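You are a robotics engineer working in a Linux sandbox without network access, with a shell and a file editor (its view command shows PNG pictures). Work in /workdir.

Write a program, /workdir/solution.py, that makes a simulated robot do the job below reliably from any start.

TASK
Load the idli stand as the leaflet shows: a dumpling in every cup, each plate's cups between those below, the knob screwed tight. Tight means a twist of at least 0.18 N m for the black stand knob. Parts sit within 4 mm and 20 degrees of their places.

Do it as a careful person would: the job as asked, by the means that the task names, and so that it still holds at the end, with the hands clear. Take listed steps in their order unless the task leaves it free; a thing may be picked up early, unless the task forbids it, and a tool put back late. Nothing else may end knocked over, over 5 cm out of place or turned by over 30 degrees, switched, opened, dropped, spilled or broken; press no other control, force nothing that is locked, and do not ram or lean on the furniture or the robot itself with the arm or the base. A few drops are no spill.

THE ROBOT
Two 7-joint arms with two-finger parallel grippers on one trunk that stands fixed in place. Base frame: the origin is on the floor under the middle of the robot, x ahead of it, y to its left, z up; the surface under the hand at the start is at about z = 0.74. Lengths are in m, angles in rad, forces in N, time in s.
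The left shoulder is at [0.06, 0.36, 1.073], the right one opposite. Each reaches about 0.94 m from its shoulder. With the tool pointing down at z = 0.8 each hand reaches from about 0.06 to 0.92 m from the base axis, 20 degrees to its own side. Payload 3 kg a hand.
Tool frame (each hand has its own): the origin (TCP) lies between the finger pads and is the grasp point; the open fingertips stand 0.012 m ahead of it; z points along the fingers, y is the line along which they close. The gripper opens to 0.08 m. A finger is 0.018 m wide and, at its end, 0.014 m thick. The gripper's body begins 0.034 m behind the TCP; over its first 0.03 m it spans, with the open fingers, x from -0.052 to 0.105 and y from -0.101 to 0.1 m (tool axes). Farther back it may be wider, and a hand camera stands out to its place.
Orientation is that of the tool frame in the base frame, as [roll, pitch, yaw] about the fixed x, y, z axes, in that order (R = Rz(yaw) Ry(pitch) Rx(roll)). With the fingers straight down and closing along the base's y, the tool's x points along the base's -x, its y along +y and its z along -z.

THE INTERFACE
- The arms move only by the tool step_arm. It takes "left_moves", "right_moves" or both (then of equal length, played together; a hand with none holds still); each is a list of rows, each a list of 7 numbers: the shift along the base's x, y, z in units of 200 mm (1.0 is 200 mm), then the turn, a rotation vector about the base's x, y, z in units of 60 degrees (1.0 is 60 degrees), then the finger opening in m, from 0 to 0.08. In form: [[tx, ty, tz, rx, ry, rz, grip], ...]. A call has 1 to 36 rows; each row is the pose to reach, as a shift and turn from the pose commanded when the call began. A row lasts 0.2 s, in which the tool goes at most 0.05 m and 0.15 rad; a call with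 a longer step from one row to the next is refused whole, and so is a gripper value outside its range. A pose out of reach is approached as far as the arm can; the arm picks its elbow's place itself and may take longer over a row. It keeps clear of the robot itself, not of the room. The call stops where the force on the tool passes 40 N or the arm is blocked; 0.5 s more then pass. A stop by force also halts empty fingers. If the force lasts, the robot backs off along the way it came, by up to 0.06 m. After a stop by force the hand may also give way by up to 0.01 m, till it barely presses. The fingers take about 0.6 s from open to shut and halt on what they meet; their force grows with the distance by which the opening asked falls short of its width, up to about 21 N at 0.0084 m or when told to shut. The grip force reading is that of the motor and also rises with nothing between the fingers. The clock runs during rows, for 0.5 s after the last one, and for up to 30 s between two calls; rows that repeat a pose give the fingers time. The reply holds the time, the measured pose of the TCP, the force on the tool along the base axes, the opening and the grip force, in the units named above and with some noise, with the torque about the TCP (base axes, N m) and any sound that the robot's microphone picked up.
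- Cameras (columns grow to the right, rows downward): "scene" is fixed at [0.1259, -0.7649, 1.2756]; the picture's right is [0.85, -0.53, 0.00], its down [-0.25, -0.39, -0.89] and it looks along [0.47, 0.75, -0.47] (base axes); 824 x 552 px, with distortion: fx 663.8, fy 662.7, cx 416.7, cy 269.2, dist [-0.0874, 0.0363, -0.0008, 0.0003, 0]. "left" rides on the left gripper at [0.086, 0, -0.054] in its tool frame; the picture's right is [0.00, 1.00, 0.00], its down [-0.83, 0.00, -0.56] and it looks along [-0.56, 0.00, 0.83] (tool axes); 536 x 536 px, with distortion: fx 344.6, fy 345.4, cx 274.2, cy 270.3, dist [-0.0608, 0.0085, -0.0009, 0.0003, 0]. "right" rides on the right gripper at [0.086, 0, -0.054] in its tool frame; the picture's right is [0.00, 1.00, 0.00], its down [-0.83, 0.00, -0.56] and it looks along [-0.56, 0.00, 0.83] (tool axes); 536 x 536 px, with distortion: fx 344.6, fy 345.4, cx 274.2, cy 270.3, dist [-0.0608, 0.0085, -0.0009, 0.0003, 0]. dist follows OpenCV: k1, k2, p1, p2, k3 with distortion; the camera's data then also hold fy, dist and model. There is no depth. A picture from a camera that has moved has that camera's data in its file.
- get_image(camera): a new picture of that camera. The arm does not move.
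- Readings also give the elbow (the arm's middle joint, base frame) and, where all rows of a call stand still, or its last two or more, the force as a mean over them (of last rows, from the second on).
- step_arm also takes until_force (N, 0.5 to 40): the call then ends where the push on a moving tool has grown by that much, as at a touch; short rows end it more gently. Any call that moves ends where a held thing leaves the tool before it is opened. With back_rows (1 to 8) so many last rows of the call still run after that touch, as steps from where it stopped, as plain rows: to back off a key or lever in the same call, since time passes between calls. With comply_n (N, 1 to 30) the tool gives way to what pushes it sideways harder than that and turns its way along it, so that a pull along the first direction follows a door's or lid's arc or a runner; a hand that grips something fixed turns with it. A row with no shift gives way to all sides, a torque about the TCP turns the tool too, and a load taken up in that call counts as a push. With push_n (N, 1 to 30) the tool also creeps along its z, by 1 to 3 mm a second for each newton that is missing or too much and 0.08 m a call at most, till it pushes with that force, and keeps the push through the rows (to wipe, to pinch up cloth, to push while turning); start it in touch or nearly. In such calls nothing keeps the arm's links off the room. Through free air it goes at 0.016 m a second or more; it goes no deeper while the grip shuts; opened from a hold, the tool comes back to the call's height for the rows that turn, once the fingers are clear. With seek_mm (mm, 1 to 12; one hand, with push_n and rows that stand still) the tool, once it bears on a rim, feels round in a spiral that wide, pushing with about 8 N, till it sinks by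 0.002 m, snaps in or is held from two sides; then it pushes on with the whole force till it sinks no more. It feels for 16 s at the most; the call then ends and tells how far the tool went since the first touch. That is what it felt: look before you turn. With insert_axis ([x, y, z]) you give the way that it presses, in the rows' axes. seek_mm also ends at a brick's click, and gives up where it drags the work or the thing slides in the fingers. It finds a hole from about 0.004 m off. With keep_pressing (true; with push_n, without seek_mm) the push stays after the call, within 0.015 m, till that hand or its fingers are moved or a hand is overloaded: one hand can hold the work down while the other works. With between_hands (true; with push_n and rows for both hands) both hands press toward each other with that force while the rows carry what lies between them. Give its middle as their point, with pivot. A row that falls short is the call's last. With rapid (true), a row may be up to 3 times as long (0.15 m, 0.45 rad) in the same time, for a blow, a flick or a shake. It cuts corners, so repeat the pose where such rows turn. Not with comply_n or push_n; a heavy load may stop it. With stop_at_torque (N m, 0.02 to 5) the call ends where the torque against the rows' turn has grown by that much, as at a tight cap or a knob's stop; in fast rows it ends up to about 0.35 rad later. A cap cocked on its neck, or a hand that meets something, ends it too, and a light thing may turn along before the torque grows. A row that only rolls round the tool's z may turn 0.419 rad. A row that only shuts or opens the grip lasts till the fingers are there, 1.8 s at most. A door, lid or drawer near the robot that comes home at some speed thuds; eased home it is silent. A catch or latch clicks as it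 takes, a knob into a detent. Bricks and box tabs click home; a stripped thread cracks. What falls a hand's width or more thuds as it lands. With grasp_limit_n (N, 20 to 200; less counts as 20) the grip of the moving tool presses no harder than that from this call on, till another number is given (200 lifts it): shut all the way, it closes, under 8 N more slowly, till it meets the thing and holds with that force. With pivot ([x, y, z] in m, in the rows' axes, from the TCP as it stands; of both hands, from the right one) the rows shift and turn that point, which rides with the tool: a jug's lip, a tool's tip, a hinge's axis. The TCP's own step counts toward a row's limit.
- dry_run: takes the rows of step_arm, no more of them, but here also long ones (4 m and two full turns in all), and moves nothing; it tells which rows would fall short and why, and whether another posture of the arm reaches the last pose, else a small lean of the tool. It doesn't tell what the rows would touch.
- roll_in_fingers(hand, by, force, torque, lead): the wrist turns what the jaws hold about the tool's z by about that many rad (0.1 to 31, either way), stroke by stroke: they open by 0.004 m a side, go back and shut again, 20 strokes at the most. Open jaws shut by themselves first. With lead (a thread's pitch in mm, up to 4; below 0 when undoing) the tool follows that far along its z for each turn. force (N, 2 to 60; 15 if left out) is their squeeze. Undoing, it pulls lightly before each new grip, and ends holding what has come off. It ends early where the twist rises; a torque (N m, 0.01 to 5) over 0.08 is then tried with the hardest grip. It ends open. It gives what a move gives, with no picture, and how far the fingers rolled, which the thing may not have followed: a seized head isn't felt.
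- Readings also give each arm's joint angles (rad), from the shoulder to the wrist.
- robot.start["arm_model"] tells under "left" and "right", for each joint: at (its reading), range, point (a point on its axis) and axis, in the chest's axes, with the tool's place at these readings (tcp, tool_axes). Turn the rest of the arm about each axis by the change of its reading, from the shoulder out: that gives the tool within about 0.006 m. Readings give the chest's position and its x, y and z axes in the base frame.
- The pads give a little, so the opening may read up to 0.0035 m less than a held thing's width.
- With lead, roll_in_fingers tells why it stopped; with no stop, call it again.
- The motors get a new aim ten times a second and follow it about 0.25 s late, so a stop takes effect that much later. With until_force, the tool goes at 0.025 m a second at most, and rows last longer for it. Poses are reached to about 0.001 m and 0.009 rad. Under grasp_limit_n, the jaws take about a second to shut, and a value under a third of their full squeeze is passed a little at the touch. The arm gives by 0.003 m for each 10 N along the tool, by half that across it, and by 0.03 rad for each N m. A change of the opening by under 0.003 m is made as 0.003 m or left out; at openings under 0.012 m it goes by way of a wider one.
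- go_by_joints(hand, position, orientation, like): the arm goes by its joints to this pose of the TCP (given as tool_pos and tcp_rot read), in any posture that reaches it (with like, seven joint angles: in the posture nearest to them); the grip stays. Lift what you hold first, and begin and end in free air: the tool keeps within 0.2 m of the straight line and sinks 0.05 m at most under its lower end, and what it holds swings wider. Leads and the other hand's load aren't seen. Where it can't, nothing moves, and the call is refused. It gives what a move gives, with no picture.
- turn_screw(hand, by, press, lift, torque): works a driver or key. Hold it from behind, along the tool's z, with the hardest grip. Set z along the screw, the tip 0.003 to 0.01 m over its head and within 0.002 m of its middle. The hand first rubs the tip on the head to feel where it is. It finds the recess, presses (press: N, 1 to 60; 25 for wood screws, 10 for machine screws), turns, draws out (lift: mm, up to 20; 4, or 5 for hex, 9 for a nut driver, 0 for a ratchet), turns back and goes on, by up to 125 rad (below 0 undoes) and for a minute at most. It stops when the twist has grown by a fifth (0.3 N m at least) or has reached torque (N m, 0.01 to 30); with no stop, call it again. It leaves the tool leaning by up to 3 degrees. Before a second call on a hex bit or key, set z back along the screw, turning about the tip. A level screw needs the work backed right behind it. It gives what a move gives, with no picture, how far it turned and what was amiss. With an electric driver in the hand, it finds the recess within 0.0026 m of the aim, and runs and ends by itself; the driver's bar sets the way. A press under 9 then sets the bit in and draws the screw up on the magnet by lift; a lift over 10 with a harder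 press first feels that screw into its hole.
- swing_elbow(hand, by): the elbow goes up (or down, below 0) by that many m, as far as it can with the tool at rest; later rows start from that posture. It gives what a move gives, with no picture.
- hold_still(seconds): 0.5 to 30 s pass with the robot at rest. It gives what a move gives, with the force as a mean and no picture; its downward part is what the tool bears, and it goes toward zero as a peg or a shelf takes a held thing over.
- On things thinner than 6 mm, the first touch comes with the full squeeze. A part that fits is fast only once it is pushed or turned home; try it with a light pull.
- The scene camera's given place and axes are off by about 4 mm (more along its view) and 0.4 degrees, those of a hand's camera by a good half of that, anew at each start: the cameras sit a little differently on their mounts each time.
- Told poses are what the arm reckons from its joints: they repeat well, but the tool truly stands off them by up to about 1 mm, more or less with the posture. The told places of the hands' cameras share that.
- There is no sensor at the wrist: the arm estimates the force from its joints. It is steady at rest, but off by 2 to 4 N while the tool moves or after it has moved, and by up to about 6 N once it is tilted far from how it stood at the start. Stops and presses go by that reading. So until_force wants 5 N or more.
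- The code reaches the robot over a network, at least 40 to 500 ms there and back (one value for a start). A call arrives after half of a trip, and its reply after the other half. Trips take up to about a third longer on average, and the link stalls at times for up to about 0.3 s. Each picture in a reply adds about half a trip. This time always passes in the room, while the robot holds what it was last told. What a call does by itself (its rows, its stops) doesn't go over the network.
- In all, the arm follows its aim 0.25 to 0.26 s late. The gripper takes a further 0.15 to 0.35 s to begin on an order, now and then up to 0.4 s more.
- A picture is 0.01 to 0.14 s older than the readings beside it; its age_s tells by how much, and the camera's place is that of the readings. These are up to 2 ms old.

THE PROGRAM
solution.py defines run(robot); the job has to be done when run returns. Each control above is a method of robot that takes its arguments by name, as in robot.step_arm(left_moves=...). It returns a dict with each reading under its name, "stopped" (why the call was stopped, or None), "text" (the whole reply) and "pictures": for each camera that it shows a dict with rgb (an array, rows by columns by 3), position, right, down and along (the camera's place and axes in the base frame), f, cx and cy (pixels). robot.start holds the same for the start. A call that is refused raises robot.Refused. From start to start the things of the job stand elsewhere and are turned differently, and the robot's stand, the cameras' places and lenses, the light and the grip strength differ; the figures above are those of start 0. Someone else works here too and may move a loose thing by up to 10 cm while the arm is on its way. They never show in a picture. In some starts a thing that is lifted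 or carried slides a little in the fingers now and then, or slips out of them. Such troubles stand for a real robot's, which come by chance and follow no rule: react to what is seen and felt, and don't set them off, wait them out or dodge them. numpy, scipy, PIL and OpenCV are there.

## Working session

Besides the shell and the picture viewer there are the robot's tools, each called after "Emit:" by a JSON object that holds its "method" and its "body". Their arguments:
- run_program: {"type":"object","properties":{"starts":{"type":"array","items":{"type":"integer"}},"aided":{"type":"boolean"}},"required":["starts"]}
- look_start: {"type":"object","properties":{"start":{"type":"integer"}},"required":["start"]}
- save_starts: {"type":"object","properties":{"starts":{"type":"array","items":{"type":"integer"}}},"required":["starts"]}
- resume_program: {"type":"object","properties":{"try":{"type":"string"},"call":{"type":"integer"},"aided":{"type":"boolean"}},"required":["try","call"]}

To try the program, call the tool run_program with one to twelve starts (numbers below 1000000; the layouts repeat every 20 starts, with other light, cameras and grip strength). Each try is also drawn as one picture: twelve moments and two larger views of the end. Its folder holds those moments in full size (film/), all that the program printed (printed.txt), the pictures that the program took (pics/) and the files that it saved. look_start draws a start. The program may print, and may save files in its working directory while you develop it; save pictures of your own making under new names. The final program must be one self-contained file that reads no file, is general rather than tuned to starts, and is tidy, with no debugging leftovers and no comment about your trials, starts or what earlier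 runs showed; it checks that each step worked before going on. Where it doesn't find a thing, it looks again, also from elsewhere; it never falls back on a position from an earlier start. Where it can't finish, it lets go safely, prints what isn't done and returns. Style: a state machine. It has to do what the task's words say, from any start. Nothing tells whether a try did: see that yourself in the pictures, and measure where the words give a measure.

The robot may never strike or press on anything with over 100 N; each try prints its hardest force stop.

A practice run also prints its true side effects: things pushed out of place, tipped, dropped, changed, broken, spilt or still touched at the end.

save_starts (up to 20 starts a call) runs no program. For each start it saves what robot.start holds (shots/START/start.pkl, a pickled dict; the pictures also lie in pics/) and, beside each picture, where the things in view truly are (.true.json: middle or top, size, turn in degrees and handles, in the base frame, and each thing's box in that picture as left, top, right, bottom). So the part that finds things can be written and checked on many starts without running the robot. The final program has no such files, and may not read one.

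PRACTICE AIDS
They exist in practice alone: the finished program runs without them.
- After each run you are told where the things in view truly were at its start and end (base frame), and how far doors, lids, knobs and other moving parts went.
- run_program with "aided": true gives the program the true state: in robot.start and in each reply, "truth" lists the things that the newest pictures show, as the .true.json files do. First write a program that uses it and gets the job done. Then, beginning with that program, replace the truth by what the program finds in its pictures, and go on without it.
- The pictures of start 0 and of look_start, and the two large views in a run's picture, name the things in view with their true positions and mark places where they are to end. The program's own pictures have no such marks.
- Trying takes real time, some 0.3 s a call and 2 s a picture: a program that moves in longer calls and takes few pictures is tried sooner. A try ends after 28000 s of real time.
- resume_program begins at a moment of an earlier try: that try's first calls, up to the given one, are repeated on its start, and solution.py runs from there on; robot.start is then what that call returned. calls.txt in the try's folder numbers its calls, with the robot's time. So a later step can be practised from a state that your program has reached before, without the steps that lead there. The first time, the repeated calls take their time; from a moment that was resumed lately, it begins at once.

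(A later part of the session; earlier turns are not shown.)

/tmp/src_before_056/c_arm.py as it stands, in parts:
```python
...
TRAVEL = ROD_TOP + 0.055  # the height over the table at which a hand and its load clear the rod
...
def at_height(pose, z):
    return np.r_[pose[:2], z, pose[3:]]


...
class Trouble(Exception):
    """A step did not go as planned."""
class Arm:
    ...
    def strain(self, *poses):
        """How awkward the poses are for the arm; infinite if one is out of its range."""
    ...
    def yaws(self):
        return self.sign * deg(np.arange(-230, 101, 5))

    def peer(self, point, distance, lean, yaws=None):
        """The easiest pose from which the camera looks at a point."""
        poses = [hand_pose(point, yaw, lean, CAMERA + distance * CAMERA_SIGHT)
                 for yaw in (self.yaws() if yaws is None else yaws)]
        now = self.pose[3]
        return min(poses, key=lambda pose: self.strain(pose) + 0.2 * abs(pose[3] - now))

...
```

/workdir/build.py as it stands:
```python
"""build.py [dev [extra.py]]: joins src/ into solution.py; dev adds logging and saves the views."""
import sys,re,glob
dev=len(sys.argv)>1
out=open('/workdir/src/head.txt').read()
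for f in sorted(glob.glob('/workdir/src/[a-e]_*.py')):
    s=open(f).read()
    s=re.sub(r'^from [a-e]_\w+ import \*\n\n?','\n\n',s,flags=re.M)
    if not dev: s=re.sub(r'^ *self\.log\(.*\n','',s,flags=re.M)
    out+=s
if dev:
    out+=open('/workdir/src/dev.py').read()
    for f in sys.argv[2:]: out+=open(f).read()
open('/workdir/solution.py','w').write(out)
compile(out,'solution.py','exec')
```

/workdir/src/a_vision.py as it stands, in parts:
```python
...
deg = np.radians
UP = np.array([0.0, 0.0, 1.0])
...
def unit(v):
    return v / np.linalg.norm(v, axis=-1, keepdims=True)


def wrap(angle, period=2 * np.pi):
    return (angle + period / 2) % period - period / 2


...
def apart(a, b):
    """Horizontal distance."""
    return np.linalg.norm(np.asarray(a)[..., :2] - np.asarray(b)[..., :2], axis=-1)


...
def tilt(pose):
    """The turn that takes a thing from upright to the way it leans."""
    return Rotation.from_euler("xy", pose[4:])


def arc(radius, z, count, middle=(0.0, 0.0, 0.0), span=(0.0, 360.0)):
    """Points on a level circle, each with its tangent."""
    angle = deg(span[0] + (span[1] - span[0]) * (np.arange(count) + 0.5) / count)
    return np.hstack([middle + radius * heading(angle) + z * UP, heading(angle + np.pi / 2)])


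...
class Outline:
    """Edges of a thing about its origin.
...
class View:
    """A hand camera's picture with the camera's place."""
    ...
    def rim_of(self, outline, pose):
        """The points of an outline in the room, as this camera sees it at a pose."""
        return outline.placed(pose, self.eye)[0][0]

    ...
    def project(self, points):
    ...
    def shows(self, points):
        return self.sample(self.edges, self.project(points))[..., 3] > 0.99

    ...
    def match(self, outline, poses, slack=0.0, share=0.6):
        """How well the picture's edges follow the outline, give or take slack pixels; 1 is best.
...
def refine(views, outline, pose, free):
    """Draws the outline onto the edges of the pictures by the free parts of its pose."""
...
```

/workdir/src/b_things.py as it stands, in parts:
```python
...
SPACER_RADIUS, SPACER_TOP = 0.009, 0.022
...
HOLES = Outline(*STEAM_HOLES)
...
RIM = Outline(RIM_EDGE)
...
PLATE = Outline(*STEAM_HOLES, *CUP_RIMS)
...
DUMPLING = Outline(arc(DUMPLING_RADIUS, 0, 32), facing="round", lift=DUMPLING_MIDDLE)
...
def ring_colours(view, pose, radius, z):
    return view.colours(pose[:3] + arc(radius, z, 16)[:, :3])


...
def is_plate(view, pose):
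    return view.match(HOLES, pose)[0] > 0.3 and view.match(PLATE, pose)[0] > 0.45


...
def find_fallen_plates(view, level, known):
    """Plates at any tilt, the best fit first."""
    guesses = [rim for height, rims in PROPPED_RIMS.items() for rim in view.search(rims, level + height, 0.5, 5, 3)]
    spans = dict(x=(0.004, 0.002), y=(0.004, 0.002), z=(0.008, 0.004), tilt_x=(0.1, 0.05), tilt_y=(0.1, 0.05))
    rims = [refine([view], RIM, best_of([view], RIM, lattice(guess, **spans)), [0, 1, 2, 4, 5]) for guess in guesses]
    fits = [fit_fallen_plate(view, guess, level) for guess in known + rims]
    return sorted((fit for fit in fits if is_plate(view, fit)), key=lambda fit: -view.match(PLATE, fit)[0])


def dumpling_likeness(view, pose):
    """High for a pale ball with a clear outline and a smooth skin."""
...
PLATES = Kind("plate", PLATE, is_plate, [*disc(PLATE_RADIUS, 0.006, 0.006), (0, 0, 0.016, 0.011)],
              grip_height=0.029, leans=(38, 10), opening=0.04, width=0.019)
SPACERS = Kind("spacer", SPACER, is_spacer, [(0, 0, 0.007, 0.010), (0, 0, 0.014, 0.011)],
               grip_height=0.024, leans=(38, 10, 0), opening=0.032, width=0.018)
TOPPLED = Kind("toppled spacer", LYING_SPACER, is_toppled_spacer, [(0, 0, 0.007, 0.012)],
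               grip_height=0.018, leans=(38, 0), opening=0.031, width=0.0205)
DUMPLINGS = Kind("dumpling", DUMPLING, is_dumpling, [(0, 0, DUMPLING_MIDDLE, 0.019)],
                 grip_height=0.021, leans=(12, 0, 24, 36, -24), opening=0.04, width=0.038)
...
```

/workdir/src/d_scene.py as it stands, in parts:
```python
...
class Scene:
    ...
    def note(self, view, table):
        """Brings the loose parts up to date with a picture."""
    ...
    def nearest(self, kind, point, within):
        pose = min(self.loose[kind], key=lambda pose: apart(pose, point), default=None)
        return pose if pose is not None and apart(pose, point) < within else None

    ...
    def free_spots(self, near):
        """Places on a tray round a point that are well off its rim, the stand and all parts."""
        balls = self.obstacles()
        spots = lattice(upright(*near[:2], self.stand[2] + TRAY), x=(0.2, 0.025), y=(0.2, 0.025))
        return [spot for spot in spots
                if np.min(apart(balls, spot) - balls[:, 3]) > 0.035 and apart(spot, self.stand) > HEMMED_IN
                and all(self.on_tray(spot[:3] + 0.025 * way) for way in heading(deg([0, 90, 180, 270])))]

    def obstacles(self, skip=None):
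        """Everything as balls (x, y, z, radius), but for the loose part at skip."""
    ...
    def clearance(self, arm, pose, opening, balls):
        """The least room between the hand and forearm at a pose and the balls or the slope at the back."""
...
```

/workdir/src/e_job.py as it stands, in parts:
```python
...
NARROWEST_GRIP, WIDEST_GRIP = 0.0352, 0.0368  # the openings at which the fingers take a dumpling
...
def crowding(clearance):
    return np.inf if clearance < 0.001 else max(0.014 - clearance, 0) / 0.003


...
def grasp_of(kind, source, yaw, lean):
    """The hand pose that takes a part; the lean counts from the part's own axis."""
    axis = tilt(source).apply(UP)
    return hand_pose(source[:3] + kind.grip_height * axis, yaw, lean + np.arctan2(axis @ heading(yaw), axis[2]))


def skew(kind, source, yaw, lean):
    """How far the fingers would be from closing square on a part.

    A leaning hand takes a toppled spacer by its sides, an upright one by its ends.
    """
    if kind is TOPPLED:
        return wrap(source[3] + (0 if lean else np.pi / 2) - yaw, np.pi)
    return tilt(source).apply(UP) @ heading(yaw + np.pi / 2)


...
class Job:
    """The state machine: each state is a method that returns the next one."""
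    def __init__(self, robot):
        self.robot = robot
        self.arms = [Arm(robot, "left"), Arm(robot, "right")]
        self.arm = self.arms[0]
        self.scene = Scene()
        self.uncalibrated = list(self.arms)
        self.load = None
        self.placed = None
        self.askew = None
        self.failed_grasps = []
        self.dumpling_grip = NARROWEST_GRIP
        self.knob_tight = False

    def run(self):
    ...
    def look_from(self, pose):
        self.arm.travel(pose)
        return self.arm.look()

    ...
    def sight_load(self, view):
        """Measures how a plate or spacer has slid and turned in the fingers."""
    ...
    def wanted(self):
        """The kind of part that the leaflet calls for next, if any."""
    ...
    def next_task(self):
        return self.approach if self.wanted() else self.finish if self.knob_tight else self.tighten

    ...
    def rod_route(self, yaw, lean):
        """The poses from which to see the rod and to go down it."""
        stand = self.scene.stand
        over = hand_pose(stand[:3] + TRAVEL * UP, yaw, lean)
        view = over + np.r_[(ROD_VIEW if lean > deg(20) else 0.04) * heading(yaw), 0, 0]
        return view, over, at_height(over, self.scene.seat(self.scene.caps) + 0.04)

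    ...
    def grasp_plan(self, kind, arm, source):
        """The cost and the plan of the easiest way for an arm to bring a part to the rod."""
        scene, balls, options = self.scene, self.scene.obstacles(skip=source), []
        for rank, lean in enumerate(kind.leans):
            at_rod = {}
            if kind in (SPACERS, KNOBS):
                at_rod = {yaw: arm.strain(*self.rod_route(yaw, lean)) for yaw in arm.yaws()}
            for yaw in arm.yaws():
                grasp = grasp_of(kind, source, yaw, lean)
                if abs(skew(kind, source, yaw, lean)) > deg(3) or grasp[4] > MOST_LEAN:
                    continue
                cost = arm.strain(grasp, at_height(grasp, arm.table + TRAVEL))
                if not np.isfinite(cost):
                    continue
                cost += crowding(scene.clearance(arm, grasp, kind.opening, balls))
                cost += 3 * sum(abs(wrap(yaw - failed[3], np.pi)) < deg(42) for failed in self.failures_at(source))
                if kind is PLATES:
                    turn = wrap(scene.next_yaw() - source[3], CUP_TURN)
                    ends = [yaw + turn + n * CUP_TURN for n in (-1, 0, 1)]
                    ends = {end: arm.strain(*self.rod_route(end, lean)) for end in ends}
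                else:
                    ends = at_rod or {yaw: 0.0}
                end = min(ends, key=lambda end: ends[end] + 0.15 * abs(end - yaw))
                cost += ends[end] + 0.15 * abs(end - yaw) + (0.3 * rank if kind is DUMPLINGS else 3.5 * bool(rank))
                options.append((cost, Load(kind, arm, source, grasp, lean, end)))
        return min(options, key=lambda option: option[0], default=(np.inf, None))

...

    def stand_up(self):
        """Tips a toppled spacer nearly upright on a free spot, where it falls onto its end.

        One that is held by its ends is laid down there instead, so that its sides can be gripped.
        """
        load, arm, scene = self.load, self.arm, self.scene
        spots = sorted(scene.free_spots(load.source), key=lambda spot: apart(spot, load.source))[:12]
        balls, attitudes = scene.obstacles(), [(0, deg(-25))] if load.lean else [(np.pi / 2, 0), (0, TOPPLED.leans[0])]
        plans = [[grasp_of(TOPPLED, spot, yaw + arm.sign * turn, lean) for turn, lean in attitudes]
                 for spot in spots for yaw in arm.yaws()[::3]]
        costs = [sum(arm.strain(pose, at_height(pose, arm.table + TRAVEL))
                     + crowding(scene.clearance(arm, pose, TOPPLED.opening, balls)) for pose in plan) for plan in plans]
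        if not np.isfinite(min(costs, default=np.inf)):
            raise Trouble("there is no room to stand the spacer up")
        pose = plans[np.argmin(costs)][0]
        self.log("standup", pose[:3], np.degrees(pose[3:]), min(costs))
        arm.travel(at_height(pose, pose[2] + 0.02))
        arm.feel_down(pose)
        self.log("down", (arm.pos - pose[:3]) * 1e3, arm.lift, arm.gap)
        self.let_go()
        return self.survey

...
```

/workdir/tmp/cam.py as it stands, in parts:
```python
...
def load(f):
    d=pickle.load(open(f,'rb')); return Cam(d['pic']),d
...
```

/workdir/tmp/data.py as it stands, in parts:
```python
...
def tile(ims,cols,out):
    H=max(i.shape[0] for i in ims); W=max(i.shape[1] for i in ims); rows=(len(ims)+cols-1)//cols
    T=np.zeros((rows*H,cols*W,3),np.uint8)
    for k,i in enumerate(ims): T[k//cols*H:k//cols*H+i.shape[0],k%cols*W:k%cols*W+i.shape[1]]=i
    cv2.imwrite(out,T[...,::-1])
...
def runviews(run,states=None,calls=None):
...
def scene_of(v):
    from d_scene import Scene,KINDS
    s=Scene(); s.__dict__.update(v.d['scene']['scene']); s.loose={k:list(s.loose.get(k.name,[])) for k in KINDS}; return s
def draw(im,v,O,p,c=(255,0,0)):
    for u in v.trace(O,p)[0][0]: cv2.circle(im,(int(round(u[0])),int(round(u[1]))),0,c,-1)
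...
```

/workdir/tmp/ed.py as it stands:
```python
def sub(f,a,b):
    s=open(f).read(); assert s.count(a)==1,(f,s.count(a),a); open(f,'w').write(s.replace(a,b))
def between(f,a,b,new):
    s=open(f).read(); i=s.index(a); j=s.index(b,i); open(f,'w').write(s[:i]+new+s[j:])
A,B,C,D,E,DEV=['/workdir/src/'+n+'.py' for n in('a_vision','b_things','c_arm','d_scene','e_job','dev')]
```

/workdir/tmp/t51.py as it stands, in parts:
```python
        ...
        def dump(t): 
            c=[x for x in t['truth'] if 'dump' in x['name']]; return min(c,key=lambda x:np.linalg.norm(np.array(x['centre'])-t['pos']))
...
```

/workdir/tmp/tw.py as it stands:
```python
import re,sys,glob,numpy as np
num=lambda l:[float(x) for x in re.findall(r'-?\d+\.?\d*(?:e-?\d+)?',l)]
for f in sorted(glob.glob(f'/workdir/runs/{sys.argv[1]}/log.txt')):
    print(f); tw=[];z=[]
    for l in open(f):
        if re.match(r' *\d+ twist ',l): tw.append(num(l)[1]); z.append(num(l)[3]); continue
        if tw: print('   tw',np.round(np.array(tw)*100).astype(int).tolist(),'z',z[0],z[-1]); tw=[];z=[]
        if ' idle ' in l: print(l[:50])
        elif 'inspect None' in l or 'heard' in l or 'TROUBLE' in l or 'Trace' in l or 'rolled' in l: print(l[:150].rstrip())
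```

```bash
cd /workdir && head -32 runs/057_start55/log.txt | cut -c1-230; grep -n -B4 -A3 TROUBLE runs/057_start55/log.txt runs/056_start50/log.txt| cut -c1-250; python tmp/tw.py '057_*'
```

```text
 343 survey {'plate': 2, 'spacer': 1, 'dumpling': 6, 'knob': 1, 'toppled spacer': 1} [0.571 0.0737 0.74] 0.7494
 345 inspect None dz -0.5334 yaw 59.62 at [573 74.7] [0.796] [0.826 0.895 0.81] off [0.836 1.05 0.519] collar 0.1597 knob 0.1933 1110
 345 q right [0.401 0.403 0.38 1.71 -0.058 1.17 0.789]
 348 approach toppled spacer left [0.446 0.284 0.744 3] [0 0] [-95 0] -95 [0.235 -1.68 -0.0845 5.31 0 0]
 352 grip toppled spacer 0.0197 0 19.6 [446 282 762]
 352 down toppled spacer 0.0197 0 19.6 -0.6 [-0.292 -0.661 -0.0119]
 353 standup [0.446 0.233 0.762] [10 0] 1.019
 355 down [-0.292 0.0393 0.488] 1.9 0.0197
 368   ! survey go_by_joints None [] []
 376 survey {'plate': 2, 'spacer': 1, 'dumpling': 6, 'knob': 1, 'toppled spacer': 1} [0.571 0.0742 0.74] 0.7494
 378 inspect None dz -0.5207 yaw 59.61 at [572 74.3] [0.781] [0.817 0.895 0.795] off [0.931 1.09 0.435] collar 0.1559 knob 0.1809 1110
 378 q right [0.517 0.386 0.244 1.71 0 1.16 0.75]
 381 approach toppled spacer left [0.446 0.234 0.744 1.71] [0 0] [-80 38] -80 [0.247 -1.25 -0.0845 23.2 0 0]
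 385 grip toppled spacer 0.0162 0 19.9 [446 232 762]
 385 down toppled spacer 0.0162 0 19.9 3 [-0.318 -0.751 -0.0119]
 386 standup [0.447 0.257 0.762] [-125 -25] 0.2711
 388 down [-0.518 -0.0508 0.388] -0.2 0.0162
 408 survey {'plate': 2, 'spacer': 2, 'dumpling': 6, 'knob': 1, 'toppled spacer': 0} [0.571 0.0737 0.74] 0.7494
 410 inspect None dz -0.5398 yaw 59.62 at [573 74.4] [0.776] [0.837 0.902 0.821] off [0.92 1.06 0.343] collar 0.1537 knob 0.2039 1110
 410 q right [0.639 0.375 0.103 1.71 0.059 1.17 0.712]
 412   ! approach go_by_joints None [] []
 414 approach spacer left [0.446 0.256 0.744 0] [0 0] [-90 38] -100 [0.203 -0.455 -0.0845 0 0 0]
 418 grip spacer 0.0168 0 20.3 [445 256 768]
 418 down spacer 0.0168 0 20.3 -0.3 [-0.616 -0.266 0.288]
 421 load spacer [-0.914 0.237 -1.19] [0 0 0] [0.829]
 421 rod True [-0.79 0.3] [0.52 0.539] [0.609] [0.841]
 425   ! thread step_arm stopped in row 3 (left hand): changed by as much as was asked;  [] [([-0.9, -1.5, 0.7], 0.0168, 20.1, 0.9357)]
 426   ! thread step_arm stopped in row 2 (left hand): changed by as much as was asked;  [] [([-3.2, 0.6, 1.8], 0.0162, 20.4, 0.9352)]
 426 poke [0.608 0.569 0.291] [-3.2, 0.6, 1.8]
 430   ! thread step_arm stopped in row 3 (left hand): changed by as much as was asked;  [] [([-1.2, -2.4, 1.8], 0.0162, 20.5, 0.9343)]
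 431   ! thread step_arm stopped in row 2 (left hand): changed by as much as was asked;  [] [([-1.0, -1.5, 0.5], 0.0163, 20.1, 0.9341)]
 431 poke [0.108 -0.231 -0.809] [-1.0, -1.5, 0.5]
runs/057_start55/log.txt-51- 469 down [0 -0.0932 1.01] stopped in row 10 (right hand): the force on the tool changed by as much as was asked; the commanded pose now lies on the row's line, as far along as the tool got [-2.6, -2.0, 3.1]
runs/057_start55/log.txt-52- 474 inspect plate dz -0.5375 yaw 123.5 at [574 73.3] [0.852] [0.375 0.339 0.178] off [0 0 0] collar -0.26 knob 0.1212 0000
runs/057_start55/log.txt-53- 474 q right [0.096 0.576 0.74 1.5 -0.532 1.16 -2.03]
runs/057_start55/log.txt-54- 477 approach dumpling left [0.513 0.238 0.744 0] [0 0] [-80 12] -80 None
runs/057_start55/log.txt:55: 477 TROUBLE approach: the dumpling is not where it was
runs/057_start55/log.txt-56- 495 survey {'plate': 1, 'spacer': 1, 'dumpling': 6, 'knob': 1, 'toppled spacer': 0} [0.573 0.0733 0.74] 0.7494
runs/057_start55/log.txt-57- 497 inspect None dz -0.01295 yaw 123.5 at [574 73.4] [0.775] [0.0867 -0.0291 0.184] off [0 0 0] collar 0.01201 knob 0.2116 0000
runs/057_start55/log.txt-58- 497 q right [-0.073 0.496 0.929 1.65 -0.424 1.35 -0.01]
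--
runs/057_start55/log.txt-84- 582 approach spacer right [0.428 -0.154 0.744 0] [0 0] [-85 38] -65 [1.42 -1.4 0.0845 0 0 0]
runs/057_start55/log.txt-85- 586 grip spacer 0.0173 0 19.6 [429 -155 769]
runs/057_start55/log.txt-86- 586 down spacer 0.0173 0 19.6 -0.5 [-0.22 0.337 0.804]
runs/057_start55/log.txt-87- 587   ! grip step_arm stopped in row 6 (right hand): the held thing left the tool; the commanded pose is now the measured one [] [([-0.6, 1.6, -1.8], 0.0, 15.6, 0.8896)]
runs/057_start55/log.txt:88: 587 TROUBLE grip: the right arm stopped: stopped in row 6 (right hand): the held thing left the tool; the commanded pose is now the measured one
runs/057_start55/log.txt-89- 608 survey {'plate': 1, 'spacer': 1, 'dumpling': 3, 'knob': 1, 'toppled spacer': 0} [0.573 0.0755 0.74] 0.7494
runs/057_start55/log.txt-90- 610 inspect None dz -0.9156 yaw 123.6 at [573 73.6] [0.905] [0.888 0.799 0.812] off [0.561 0.946 0.505] collar 0.1232 knob 0.1491 1110
runs/057_start55/log.txt-91- 610 q left [-0.113 0.089 0.62 2.02 -0.091 1.19 -0.243]
--
runs/057_start55/log.txt-174- 817 twist 0.1153 0.2028 928.4 14.5 0.033
runs/057_start55/log.txt-175- 818 twist 0.2253 0.2053 928.4 13.9 0.0328
runs/057_start55/log.txt-176- 819 twist 0.2253 0.2078 928.4 14 0.0328
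runs/057_start55/log.txt-177- 822 eased 928.4 -0.1
runs/057_start55/log.txt:178: 822 TROUBLE tighten: the knob is not tight yet
runs/057_start55/log.txt-179- 842 survey {'plate': 0, 'spacer': 0, 'dumpling': 0, 'knob': 0, 'toppled spacer': 0} [0.574 0.0756 0.74] 0.7494
runs/057_start55/log.txt-180- 844 inspect None dz -0.9819 yaw 52.43 at [574 74.3] [0.807] [0.788 0.904 0.781] off [1.17 0.516 1.01] collar 0.06424 knob 0.8438 1111
runs/057_start55/log.txt-181- 846 reach True [-0.637 -0.0789]
--
runs/056_start50/log.txt-43- 317 down [-0.497 0.271 -0.012] None [-1.8, 0.1, -0.1]
runs/056_start50/log.txt-44- 322 inspect spacer dz -0.05046 yaw -60.52 at [587 22.3] [0.799] [0.753 0.823 0.901] off [0.968 1.5 0.76] collar 0.6094 knob 0.2111 1111
runs/056_start50/log.txt-45- 322 q right [0.48 0.326 0.202 1.8 0.044 1.12 0.824]
runs/056_start50/log.txt-46- 325 approach plate left [0.662 0.408 0.772 -0.368] [-27 0.35] [-85 11.1] 55.54 [0 0 0 0 0 0]
runs/056_start50/log.txt:47: 325 TROUBLE approach: the plate is not where it was
runs/056_start50/log.txt-48- 343 survey {'plate': 2, 'spacer': 1, 'dumpling': 6, 'knob': 1, 'toppled spacer': 0} [0.588 0.0215 0.739] 0.7515
runs/056_start50/log.txt-49- 345 inspect None dz -0.2121 yaw -60.55 at [588 22.8] [0.793] [0.809 0.781 0.902] off [1.22 1.65 0.695] collar 0.6851 knob 0.1852 1111
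runs/056_start50/log.txt-50- 345 q right [0.63 0.314 0.026 1.8 0.084 1.14 0.611]
/workdir/runs/057_start55/log.txt
 345 inspect None dz -0.5334 yaw 59.62 at [573 74.7] [0.796] [0.826 0.895 0.81] off [0.836 1.05 0.519] collar 0.1597 knob 0.1933 1110
 378 inspect None dz -0.5207 yaw 59.61 at [572 74.3] [0.781] [0.817 0.895 0.795] off [0.931 1.09 0.435] collar 0.1559 knob 0.1809 1110
 410 inspect None dz -0.5398 yaw 59.62 at [573 74.4] [0.776] [0.837 0.902 0.821] off [0.92 1.06 0.343] collar 0.1537 knob 0.2039 1110
 477 TROUBLE approach: the dumpling is not where it was
 497 inspect None dz -0.01295 yaw 123.5 at [574 73.4] [0.775] [0.0867 -0.0291 0.184] off [0 0 0] collar 0.01201 knob 0.2116 0000
 587 TROUBLE grip: the right arm stopped: stopped in row 6 (right hand): the held thing left the tool; the commanded pose is now the measured one
 610 inspect None dz -0.9156 yaw 123.6 at [573 73.6] [0.905] [0.888 0.799 0.812] off [0.561 0.946 0.505] collar 0.1232 knob 0.1491 1110
 749 rolled [575 74 933] the twist at the wrist rose to the torque asked for
 752 inspect None dz -0.9914 yaw 61.56 at [575 73.6] [0.832] [0.744 0.724 0.89] off [1.23 0.596 0.773] collar -0.01931 knob 0.845 1111
 785 idle right 90 0.1047 0.07392 [0.12 0.17 0.19 
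   tw [3, -4, -1, -7, 8, -2, 8, 5, 2, 13, 11, 10, 18, 23, 25, 24, 9, 14, 29, 25, 21, 21, 31, 24, 18, 21, 18, 12, 23, 23] z 930.7 928.4
 822 TROUBLE tighten: the knob is not tight yet
 844 inspect None dz -0.9819 yaw 52.43 at [574 74.3] [0.807] [0.788 0.904 0.781] off [1.17 0.516 1.01] collar 0.06424 knob 0.8438 1111
 877 idle left 25 0.1653 0.06571 [0.24 0.25 0.22 0
   tw [17, 19, 24, 11, 35, 38, 24, 23, 36] z 930.6 927.6
 896 inspect None dz -1.248 yaw 45.48 at [574 74.4] [0.817] [0.759 0.891 0.81] off [1.68 0.606 0.787] collar 0.1058 knob 0.8361 1111
```

```bash
cd /workdir && sed -n 33,50p runs/057_start55/log.txt | cut -c1-200; cd tmp; cat > t65.py <<'E'
from t40 import *
V=list(runviews('056_start50',calls=range(178,226)))
ims=[]
for a,b in zip(V,V[1:]):
    sa,sb=scene_of(a),scene_of(b)
    print(a.d['call'],a.d['state'],[(p[:3].round(3).tolist(),np.degrees(p[4:]).round().tolist(),a.match(PLATE,p).round(2)[0],a.match(HOLES,p).round(2)[0],a.match(RIM,p).round(2)[0],a.shows(a.rim_of(PLATE,p)).mean().round(2)) for p in sb.loose[PLATES] if p[1]>0])
    g=sb.nearest(PLATES,(0.662,0.408),0.02)
    if g is not None and not ims:
        im=a.picture['rgb'].copy(); draw(im,a,PLATE,g); ims.append(im)
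V=list(runviews('057_start55',calls=range(345,480)))
for a,b in zip(V,V[1:]):
    g=scene_of(b).nearest(DUMPLINGS,(0.513,0.238),0.012)
    if g is not None:
        print(a.d['call'],a.d['state'],g,dumpling_likeness(a,g)); im=a.picture['rgb'].copy(); draw(im,a,DUMPLING,g); ims.append(im); break
tile(ims,2,'o.png')
E
python t65.py | sed 's/np.float64//g'
```

```text
 435   ! thread step_arm stopped in row 3 (left hand): changed by as much as was asked;  [] [([-0.3, -1.2, 3.0], 0.0163, 20.0, 0.9343)]
 436   ! thread step_arm stopped in row 2 (left hand): changed by as much as was asked;  [] [([-1.8, -0.1, 2.2], 0.0163, 20.2, 0.9343)]
 436 poke [0.326 -0.2 -0.606] [-1.8, -0.1, 2.2]
 440   ! thread step_arm stopped in row 3 (left hand): changed by as much as was asked;  [] [([-0.6, -1.5, 3.9], 0.0162, 19.7, 0.9342)]
 440 poke [-0.102 -0.208 -0.707] [-0.6, -1.5, 3.9]
 444   ! thread step_arm stopped in row 3 (left hand): changed by as much as was asked;  [] [([-0.9, -1.6, 3.9], 0.0162, 20.4, 0.9341)]
 444 poke [0 -0.0308 -0.809] [-0.9, -1.6, 3.9]
 448 poke [0.0426 -0.105 -10.2] [0.7, -0.5, 3.3]
 449 down [-0.143 0.174 -0.733] None [-1.8, -1.4, 2.4]
 454 inspect spacer dz -0.3184 yaw 59.74 at [572 74.2] [0.828] [0.867 0.608 0.627] off [0.348 0.547 0.342] collar 0.6413 knob 0.143 1111
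 454 q left [-0.059 0.199 0.541 2.02 -0.293 0.983 -1.28]
 457 approach plate right [0.649 -0.276 0.743 0.834] [0 0] [90 38] 161.9 [-1.75 2.23 2.21 0.159 0 0]
 461 grip plate 0.0185 0 19.9 [648 -274 774]
 461 down plate 0.0185 0 19.9 1.9 [0.54 -0.686 -0.375]
 464 load plate [0.695 -0.326 -0.272] [-0.136 -0.99 -0.543] [0.726]
 464 rod True [1.97 -0.0969] [0.496 -0.157] [0.228] [0.81]
 468 poke [-0.478 -0.45 -10.2] [-4.0, -0.2, 0.8]
 469   ! thread step_arm stopped in row 10 (right hand): changed by as much as was asked;  [] [([-2.6, -2.0, 3.1], 0.0184, 20.0, 0.8693)]
183 survey [([0.591, 0.223, 0.758], [19.0, -3.0], (0.78), (0.7), (0.87), (1.0))]
185 survey [([0.59, 0.223, 0.759], [19.0, -3.0], (0.81), (0.76), (0.87), (1.0))]
187 survey [([0.59, 0.227, 0.759], [18.0, -3.0], (0.82), (0.79), (0.9), (1.0))]
189 survey [([0.592, 0.226, 0.758], [18.0, -3.0], (0.77), (0.74), (0.93), (1.0))]
192 survey [([0.592, 0.226, 0.758], [18.0, -3.0], (0.0), (0.0), (0.0), (0.0))]
194 survey [([0.592, 0.226, 0.758], [18.0, -3.0], (0.0), (0.0), (0.0), (0.0))]
196 survey [([0.592, 0.226, 0.758], [18.0, -3.0], (0.01), (-0.06), (0.42), (0.22))]
198 survey [([0.592, 0.226, 0.758], [18.0, -3.0], (0.12), (-0.02), (0.39), (0.27))]
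200 inspect [([0.662, 0.408, 0.772], [-27.0, 0.0], (0.9), (0.99), (0.59), (0.8)), ([0.589, 0.227, 0.76], [19.0, -2.0], (0.81), (0.8), (0.94), (0.63))]
204 approach [([0.662, 0.408, 0.772], [-27.0, 0.0], (0.0), (0.0), (0.0), (0.0))]
212 sight [([0.662, 0.408, 0.772], [-27.0, 0.0], (0.0), (0.0), (0.0), (0.0))]
222 inspect [([0.662, 0.408, 0.772], [-27.0, 0.0], (0.0), (0.0), (0.0), (0.0))]
474 inspect [0.51326838 0.23834677 0.7438964  0.         0.         0.        ] 0.6825333190741273
```

View /workdir/tmp/o.png

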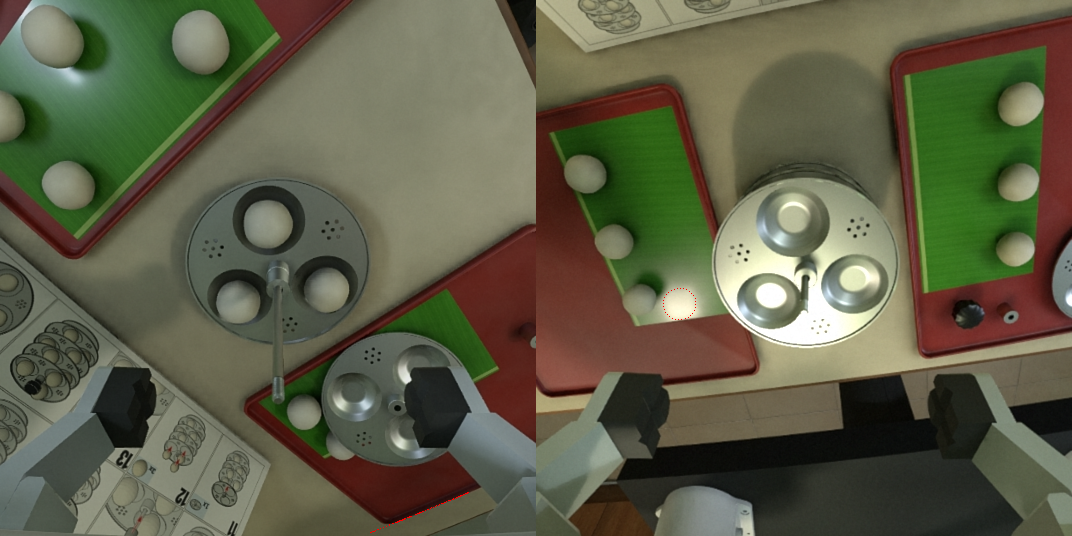

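```bash
cd /workdir && cat > tmp/pk.py <<'E'
import glob,re,collections
C=collections.Counter()
for f in sorted(glob.glob('runs/0[345]*/log.txt')):
    kind=None;n=0;st=False;last=''
    for l in open(f):
        w=l.split()
        if len(w)<2: continue
        if w[1]=='standup': st=True
        if w[1]=='approach': kind=w[2]; n=0; last=l
        if w[1]=='poke': n+=1
        if n and (w[1] in('down','rolled','TROUBLE')):
            C[kind,n]+=1
            if n>1 or (st and kind=='spacer'): print(f,kind,n,'after standup' if st else '',w[0],w[1])
            if kind=='spacer': st=False
            n=0
print(sorted(C.items()))
E
python tmp/pk.py; cd tmp; cat > t66.py <<'E'
from t40 import *
ims=[]
for v in runviews('057_start55',calls=[348,381,414,421,582]):
    print(v.d['call'],v.d['state']); l=v.d['scene']['load']; p=v.project(np.array(l['source'][:3])+0.01*UP if v.d['state']!='sight' else v.d['pos']).astype(int)
    ims.append(cv2.resize(v.picture['rgb'][max(p[1]-70,0):p[1]+70,max(p[0]-70,0):p[0]+70],None,fx=3,fy=3,interpolation=cv2.INTER_CUBIC))
tile(ims,3,'o.png')
E
python t66.py
```

```text
runs/039_start4/log.txt spacer 1 after standup 549 down
runs/039_start4/log.txt knob 5  697 rolled
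runs/042_start21/log.txt plate 5  413 down
runs/046_start21/log.txt spacer 5  459 down
runs/048_start117/log.txt spacer 2  169 down
runs/050_start103/log.txt spacer 4  566 down
runs/050_start33/log.txt knob 2  568 rolled
runs/053_start27/log.txt spacer 4  449 down
runs/053_start44/log.txt spacer 5  233 down
runs/053_start47/log.txt spacer 6  229 down
runs/053_start47/log.txt plate 3  390 down
runs/053_start47/log.txt knob 2  620 rolled
runs/057_start55/log.txt spacer 6 after standup 449 down
[(('knob', 1), 55), (('knob', 2), 2), (('knob', 5), 1), (('plate', 1), 258), (('plate', 3), 1), (('plate', 5), 1), (('spacer', 1), 187), (('spacer', 2), 1), (('spacer', 4), 2), (('spacer', 5), 2), (('spacer', 6), 2)]
348 approach
381 approach
414 approach
421 sight
582 approach
```

View /workdir/tmp/o.png

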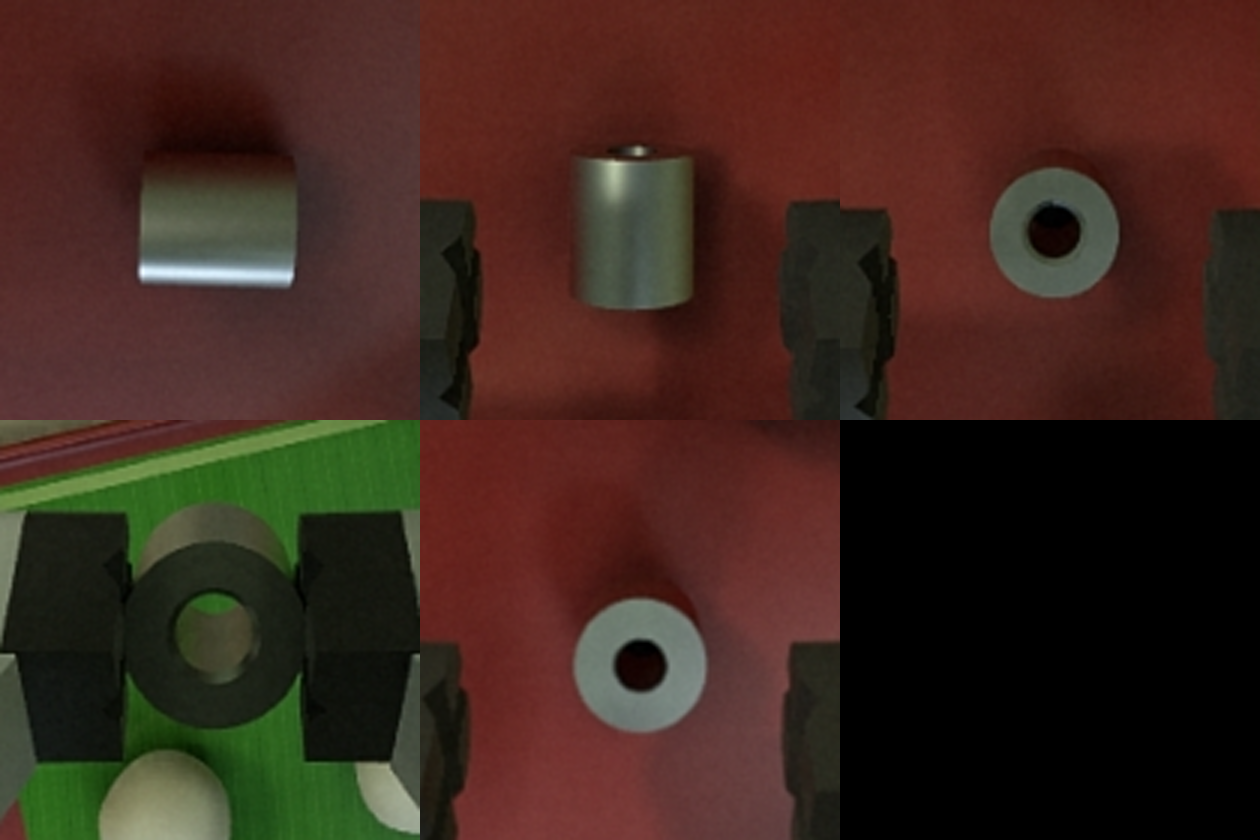

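View /workdir/runs/057_start55/film.png

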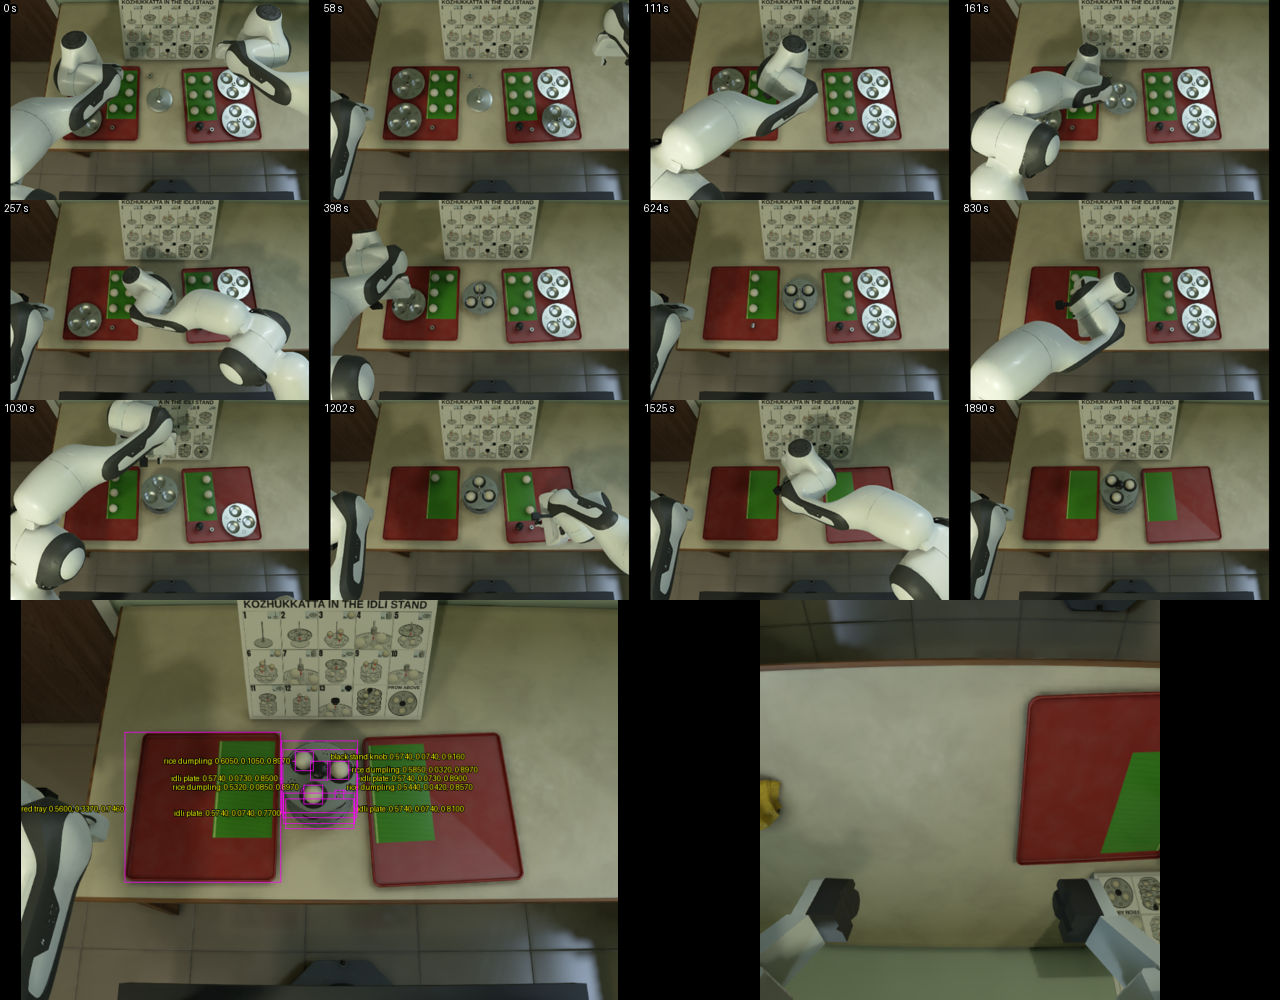

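```bash
cd /workdir && python - <<'E'
import json,glob
for f in glob.glob('shots/0/**/*scene.true.json',recursive=True):
    J=json.load(open(f)); J=J if isinstance(J,list) else J.get('things',J)
    for t in J:
        if 'spacer' in t['name'] or 'knob' in t['name']: print(t)
E
ls tmp/*.png | head -50; ls pics | head
```

```text
{'name': 'steel spacer', 'centre': [0.432, 0.297, 0.754], 'size': [0.018, 0.018, 0.02], 'yaw': -90.0, 'tilt': 0, 'foot_top_z': [0.744, 0.764], 'box': [240, 243, 252, 257]}
{'name': 'steel spacer', 'centre': [0.432, -0.157, 0.754], 'size': [0.018, 0.018, 0.02], 'yaw': -90.0, 'tilt': 0, 'foot_top_z': [0.744, 0.764], 'box': [360, 373, 374, 394]}
{'name': 'steel spacer', 'centre': [0.437, 0.146, 0.75], 'size': [0.018, 0.018, 0.02], 'yaw': 112.0, 'tilt': 0, 'foot_top_z': [0.74, 0.76], 'box': [274, 278, 287, 294]}
tmp/m.png
tmp/m2.png
tmp/o.png
tmp/o2.png
tmp/tile0.png
tmp/tile1.png
tmp/tile2.png
tmp/tile3.png
```

```bash
cd /workdir/tmp && cat > t67.py <<'E'
from t40 import *
import sys,pickle
R=np.arange(3.2,5.3,0.2)
RINGS=[Outline(arc(r*1e-3,SPACER_TOP,32)) for r in R]
def crops(run):
    D=pickle.load(open(f'/workdir/runs/{run}/dev.pkl','rb')); out=[]
    calls=[int(l.split()[0]) for l in open(f'/workdir/runs/{run}/log.txt') if ' approach spacer' in l and 'None' not in l]
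    grips={k[0]:v for k,v in D['snaps'].items() if k[1]=='grip'}
    for v in runviews(run,states=['approach'],calls=calls):
        g=grips.get(v.d['call'])
        if g: out.append((run,v.d['call'],dict(v.picture),v.d['pos'],v.d['rot'],v.d['gap'],v.d['mount'],np.array(g['load']['source']),np.degrees(g['load']['grasp'][4])))
    return out
if __name__=='__main__':
    out=[]
    for run in sorted(glob.glob('/workdir/runs/0[45]*')+glob.glob('/workdir/runs/039*')):
        try: out+=crops(run.split('/')[-1])
        except Exception as e: print(run,e)
    pickle.dump(out,open('spacers.pkl','wb')); print(len(out))
E
python t67.py; cat > t68.py <<'E'
from t67 import *
rows=[]
for run,call,pic,pos,rot,gap,mount,p,lean in pickle.load(open('spacers.pkl','rb')):
    v=View(pic,pos,rot,gap,mount); p=refine([v],Outline(arc(SPACER_RADIUS,SPACER_TOP,32)),p,[0,1,2])
    face=np.median(ring_colours(v,p,0.0065,SPACER_TOP),0)
    prof=[np.median(np.abs(ring_colours(v,p,r*1e-3,SPACER_TOP)-face).sum(1))/face.sum() for r in R]
    c=v.project(p[:3]+SPACER_TOP*UP).astype(int); im=cv2.resize(pic['rgb'][c[1]-28:c[1]+28,c[0]-28:c[0]+28],None,fx=2,fy=2,interpolation=cv2.INTER_CUBIC)
    rows.append((run,call,round(lean),np.array(prof),im))
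rows.sort(key=lambda r:-r[3][5]); print(R)
for r in rows[:14]+rows[-3:]: print(r[0],r[1],r[2],(r[3]*100).round().astype(int))
tile([r[4] for r in rows[:60]],10,'o.png')
E
python t68.py
```

```text
/workdir/runs/054_start47 [Errno 2] No such file or directory: '/workdir/runs/054_start47/dev.pkl'
196
[3.2 3.4 3.6 3.8 4.  4.2 4.4 4.6 4.8 5.  5.2]
046_start17 540 38 [56 52 35 32 41 41 41 40 40 40 40]
045_start24 154 38 [23 24 25 25 25 32 36 40 41 42 45]
047_start24 214 38 [27 27 26 25 26 26 26 26 26 27 27]
042_start22 399 38 [66 50 35 23 14 21 23 22 22 22 22]
057_start55 414 38 [82 75 61 46 31 20 13  7  4  3  3]
053_start44 342 38 [82 69 47 27 14 19 21 21 21 20 20]
050_start27 182 38 [67 53 35 22 17 18 17 18 18 19 20]
053_start44 372 38 [70 55 38 23 21 17 16 16 15 15 16]
053_start47 192 38 [63 53 39 26 19 16 15 13 12 11 11]
042_start26 213 38 [79 66 51 33 20 16 19 20 20 20 19]
053_start41 170 38 [76 67 52 35 24 16 11 11 11 12 12]
042_start20 322 38 [67 56 40 28 17 15 15 14 14 14 14]
053_start45 151 38 [46 40 32 23 15 15 12 10  8  8  7]
042_start26 356 38 [81 68 51 33 19 14 17 18 18 18 17]
041_start10 125 38 [76 64 46 27 11  2  3  2  2  2  2]
057_start55 582 38 [74 59 41 23 10  2  2  3  2  2  2]
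044_start19 447 -24 [1 1 1 1 1 1 1 1 1 1 1]
```

View /workdir/tmp/o.png

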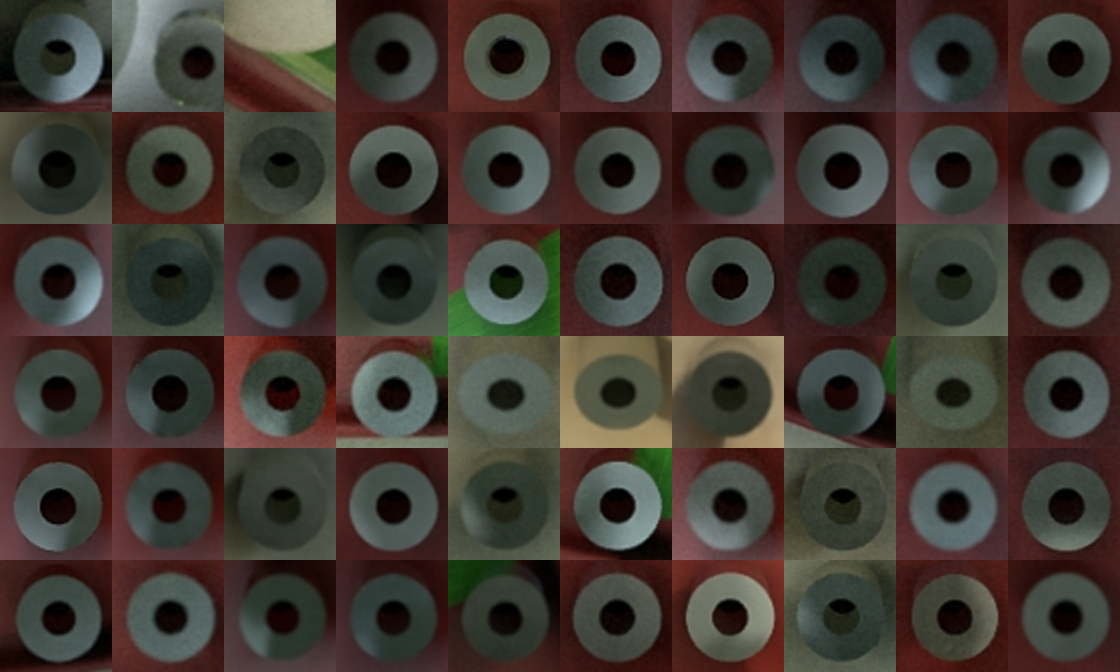

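```bash
cd /workdir && cat > tmp/e58.py <<'EOF'
import sys; sys.path.insert(0,'/workdir/tmp')
from ed import *
sub(B,'opening=0.031, width=0.0205)','opening=0.031, width=0.019)')
sub(B,'''    return sorted((fit for fit in fits if is_plate(view, fit)), key=lambda fit: -view.match(PLATE, fit)[0])''',
'''    fits = [fit for fit in fits if is_plate(view, fit) and tilt(fit).apply(UP) @ unit(view.eye - fit[:3]) > 0.5]
    return sorted(fits, key=lambda fit: -view.match(PLATE, fit)[0])''')
sub(E,'''        self.dumpling_grip = NARROWEST_GRIP
        self.knob_tight''','''        self.dumpling_grip = NARROWEST_GRIP
        self.tipping_yaw = 0.0
        self.knob_tight''')
sub(E,'''                if kind is PLATES:
                    turn =''','''                if kind is TOPPLED:
                    cost += abs(wrap(yaw - self.tipping_yaw))
                if kind is PLATES:
                    turn =''')
between(E,'    def stand_up(self):','        self.log("standup"','''    def stand_up(self):
        """Tips a spacer on a free spot, where it falls a quarter turn over, always the same way round.

        One that the hand holds from straight above is only set down there, so that it can be gripped aslant.
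        """
        load, arm, scene = self.load, self.arm, self.scene
        spots = sorted(scene.free_spots(load.source), key=lambda spot: apart(spot, load.source))[:12]
        balls, (turn, lean) = scene.obstacles(), (0.0, deg(-25)) if load.lean else (arm.sign * np.pi / 2, 0.0)
        plans = [(grasp_of(TOPPLED, spot, yaw + turn, lean), grasp_of(TOPPLED, spot, yaw, TOPPLED.leans[0]))
                 for spot in spots for yaw in arm.yaws()[::3]]
        costs = [sum(arm.strain(pose, at_height(pose, arm.table + TRAVEL))
                     + crowding(scene.clearance(arm, pose, TOPPLED.opening, balls)) for pose in plan) for plan in plans]
        if not np.isfinite(min(costs, default=np.inf)):
            raise Trouble("there is no room to tip the spacer")
        pose, next_grasp = plans[np.argmin(costs)]
        self.tipping_yaw = next_grasp[3]
''')
EOF
python tmp/e58.py; cat > tmp/x_flip.py <<'E'

N=[0]; LAB=[]
Job.wanted=lambda self: SPACERS if N[0]<4 else None
Job.next_task=lambda self: self.approach if self.wanted() else self.finish
_sight=Job.sight; _survey=Job.survey; _choose=Job.choose; LAST=[None]
def sight(self):
    load,arm=self.load,self.arm; N[0]+=1
    for dy in (0,-35,-70):
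        pose=self.rod_route(load.end_yaw+arm.sign*deg(dy),load.lean)[0]
        if not np.isfinite(arm.strain(pose)): continue
        view=self.look_from(pose); tr=[t for t in LASTPIC[0].get('truth',[]) if 'spacer' in t['name'] and t['centre'][2]>0.85]
        self.sight_load(view); self.log('label',tr and tr[0]['tilt'])
        LAB.append((CALLS[0],tr and tr[0]['tilt'],load.pose()))
    pickle.dump(LAB,open('lab.pkl','wb'))
    return self.stand_up
LASTPIC=[None]
def look2(self):
    r=self.robot.get_image(camera=self.side); LASTPIC[0]=r
    return View(r["pictures"][self.side], self.pos, self.axes, self.gap, self.mount)
_look=look2
def survey(self):
    if self.scene.back is None or LAST[0] is None: return _survey(self)
    p,LAST[0]=LAST[0],None
    v=self.look_from(self.arm.peer(np.r_[p[:2],self.arm.table],0.3,deg(24),self.arm.sign*deg([-30,0,30]))); self.scene.note(v,self.arm.table)
    self.log('truth',[(t['centre'],t['tilt']) for t in LASTPIC[0]['truth'] if 'spacer' in t['name']]); FOCUS[0]=p
    return self.next_task()
FOCUS=[None]
def choose(self,w):
    for k in (TOPPLED,SPACERS):
        p=FOCUS[0] is not None and self.scene.nearest(k,FOCUS[0],0.06)
        if p is not None and p is not False:
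            c,l=self.grasp_plan(k,self.arm,p)
            if l: return l
    return _choose(self,w)
_su=Job.stand_up
def stand_up(self):
    r=_su(self); LAST[0]=self.arm.pos.copy(); return r
Job.sight=sight; Job.survey=survey; Job.choose=choose; Job.stand_up=stand_up
E
python build.py dev tmp/x_flip.py && python -c "import solution"
```

```text
(no output)
```

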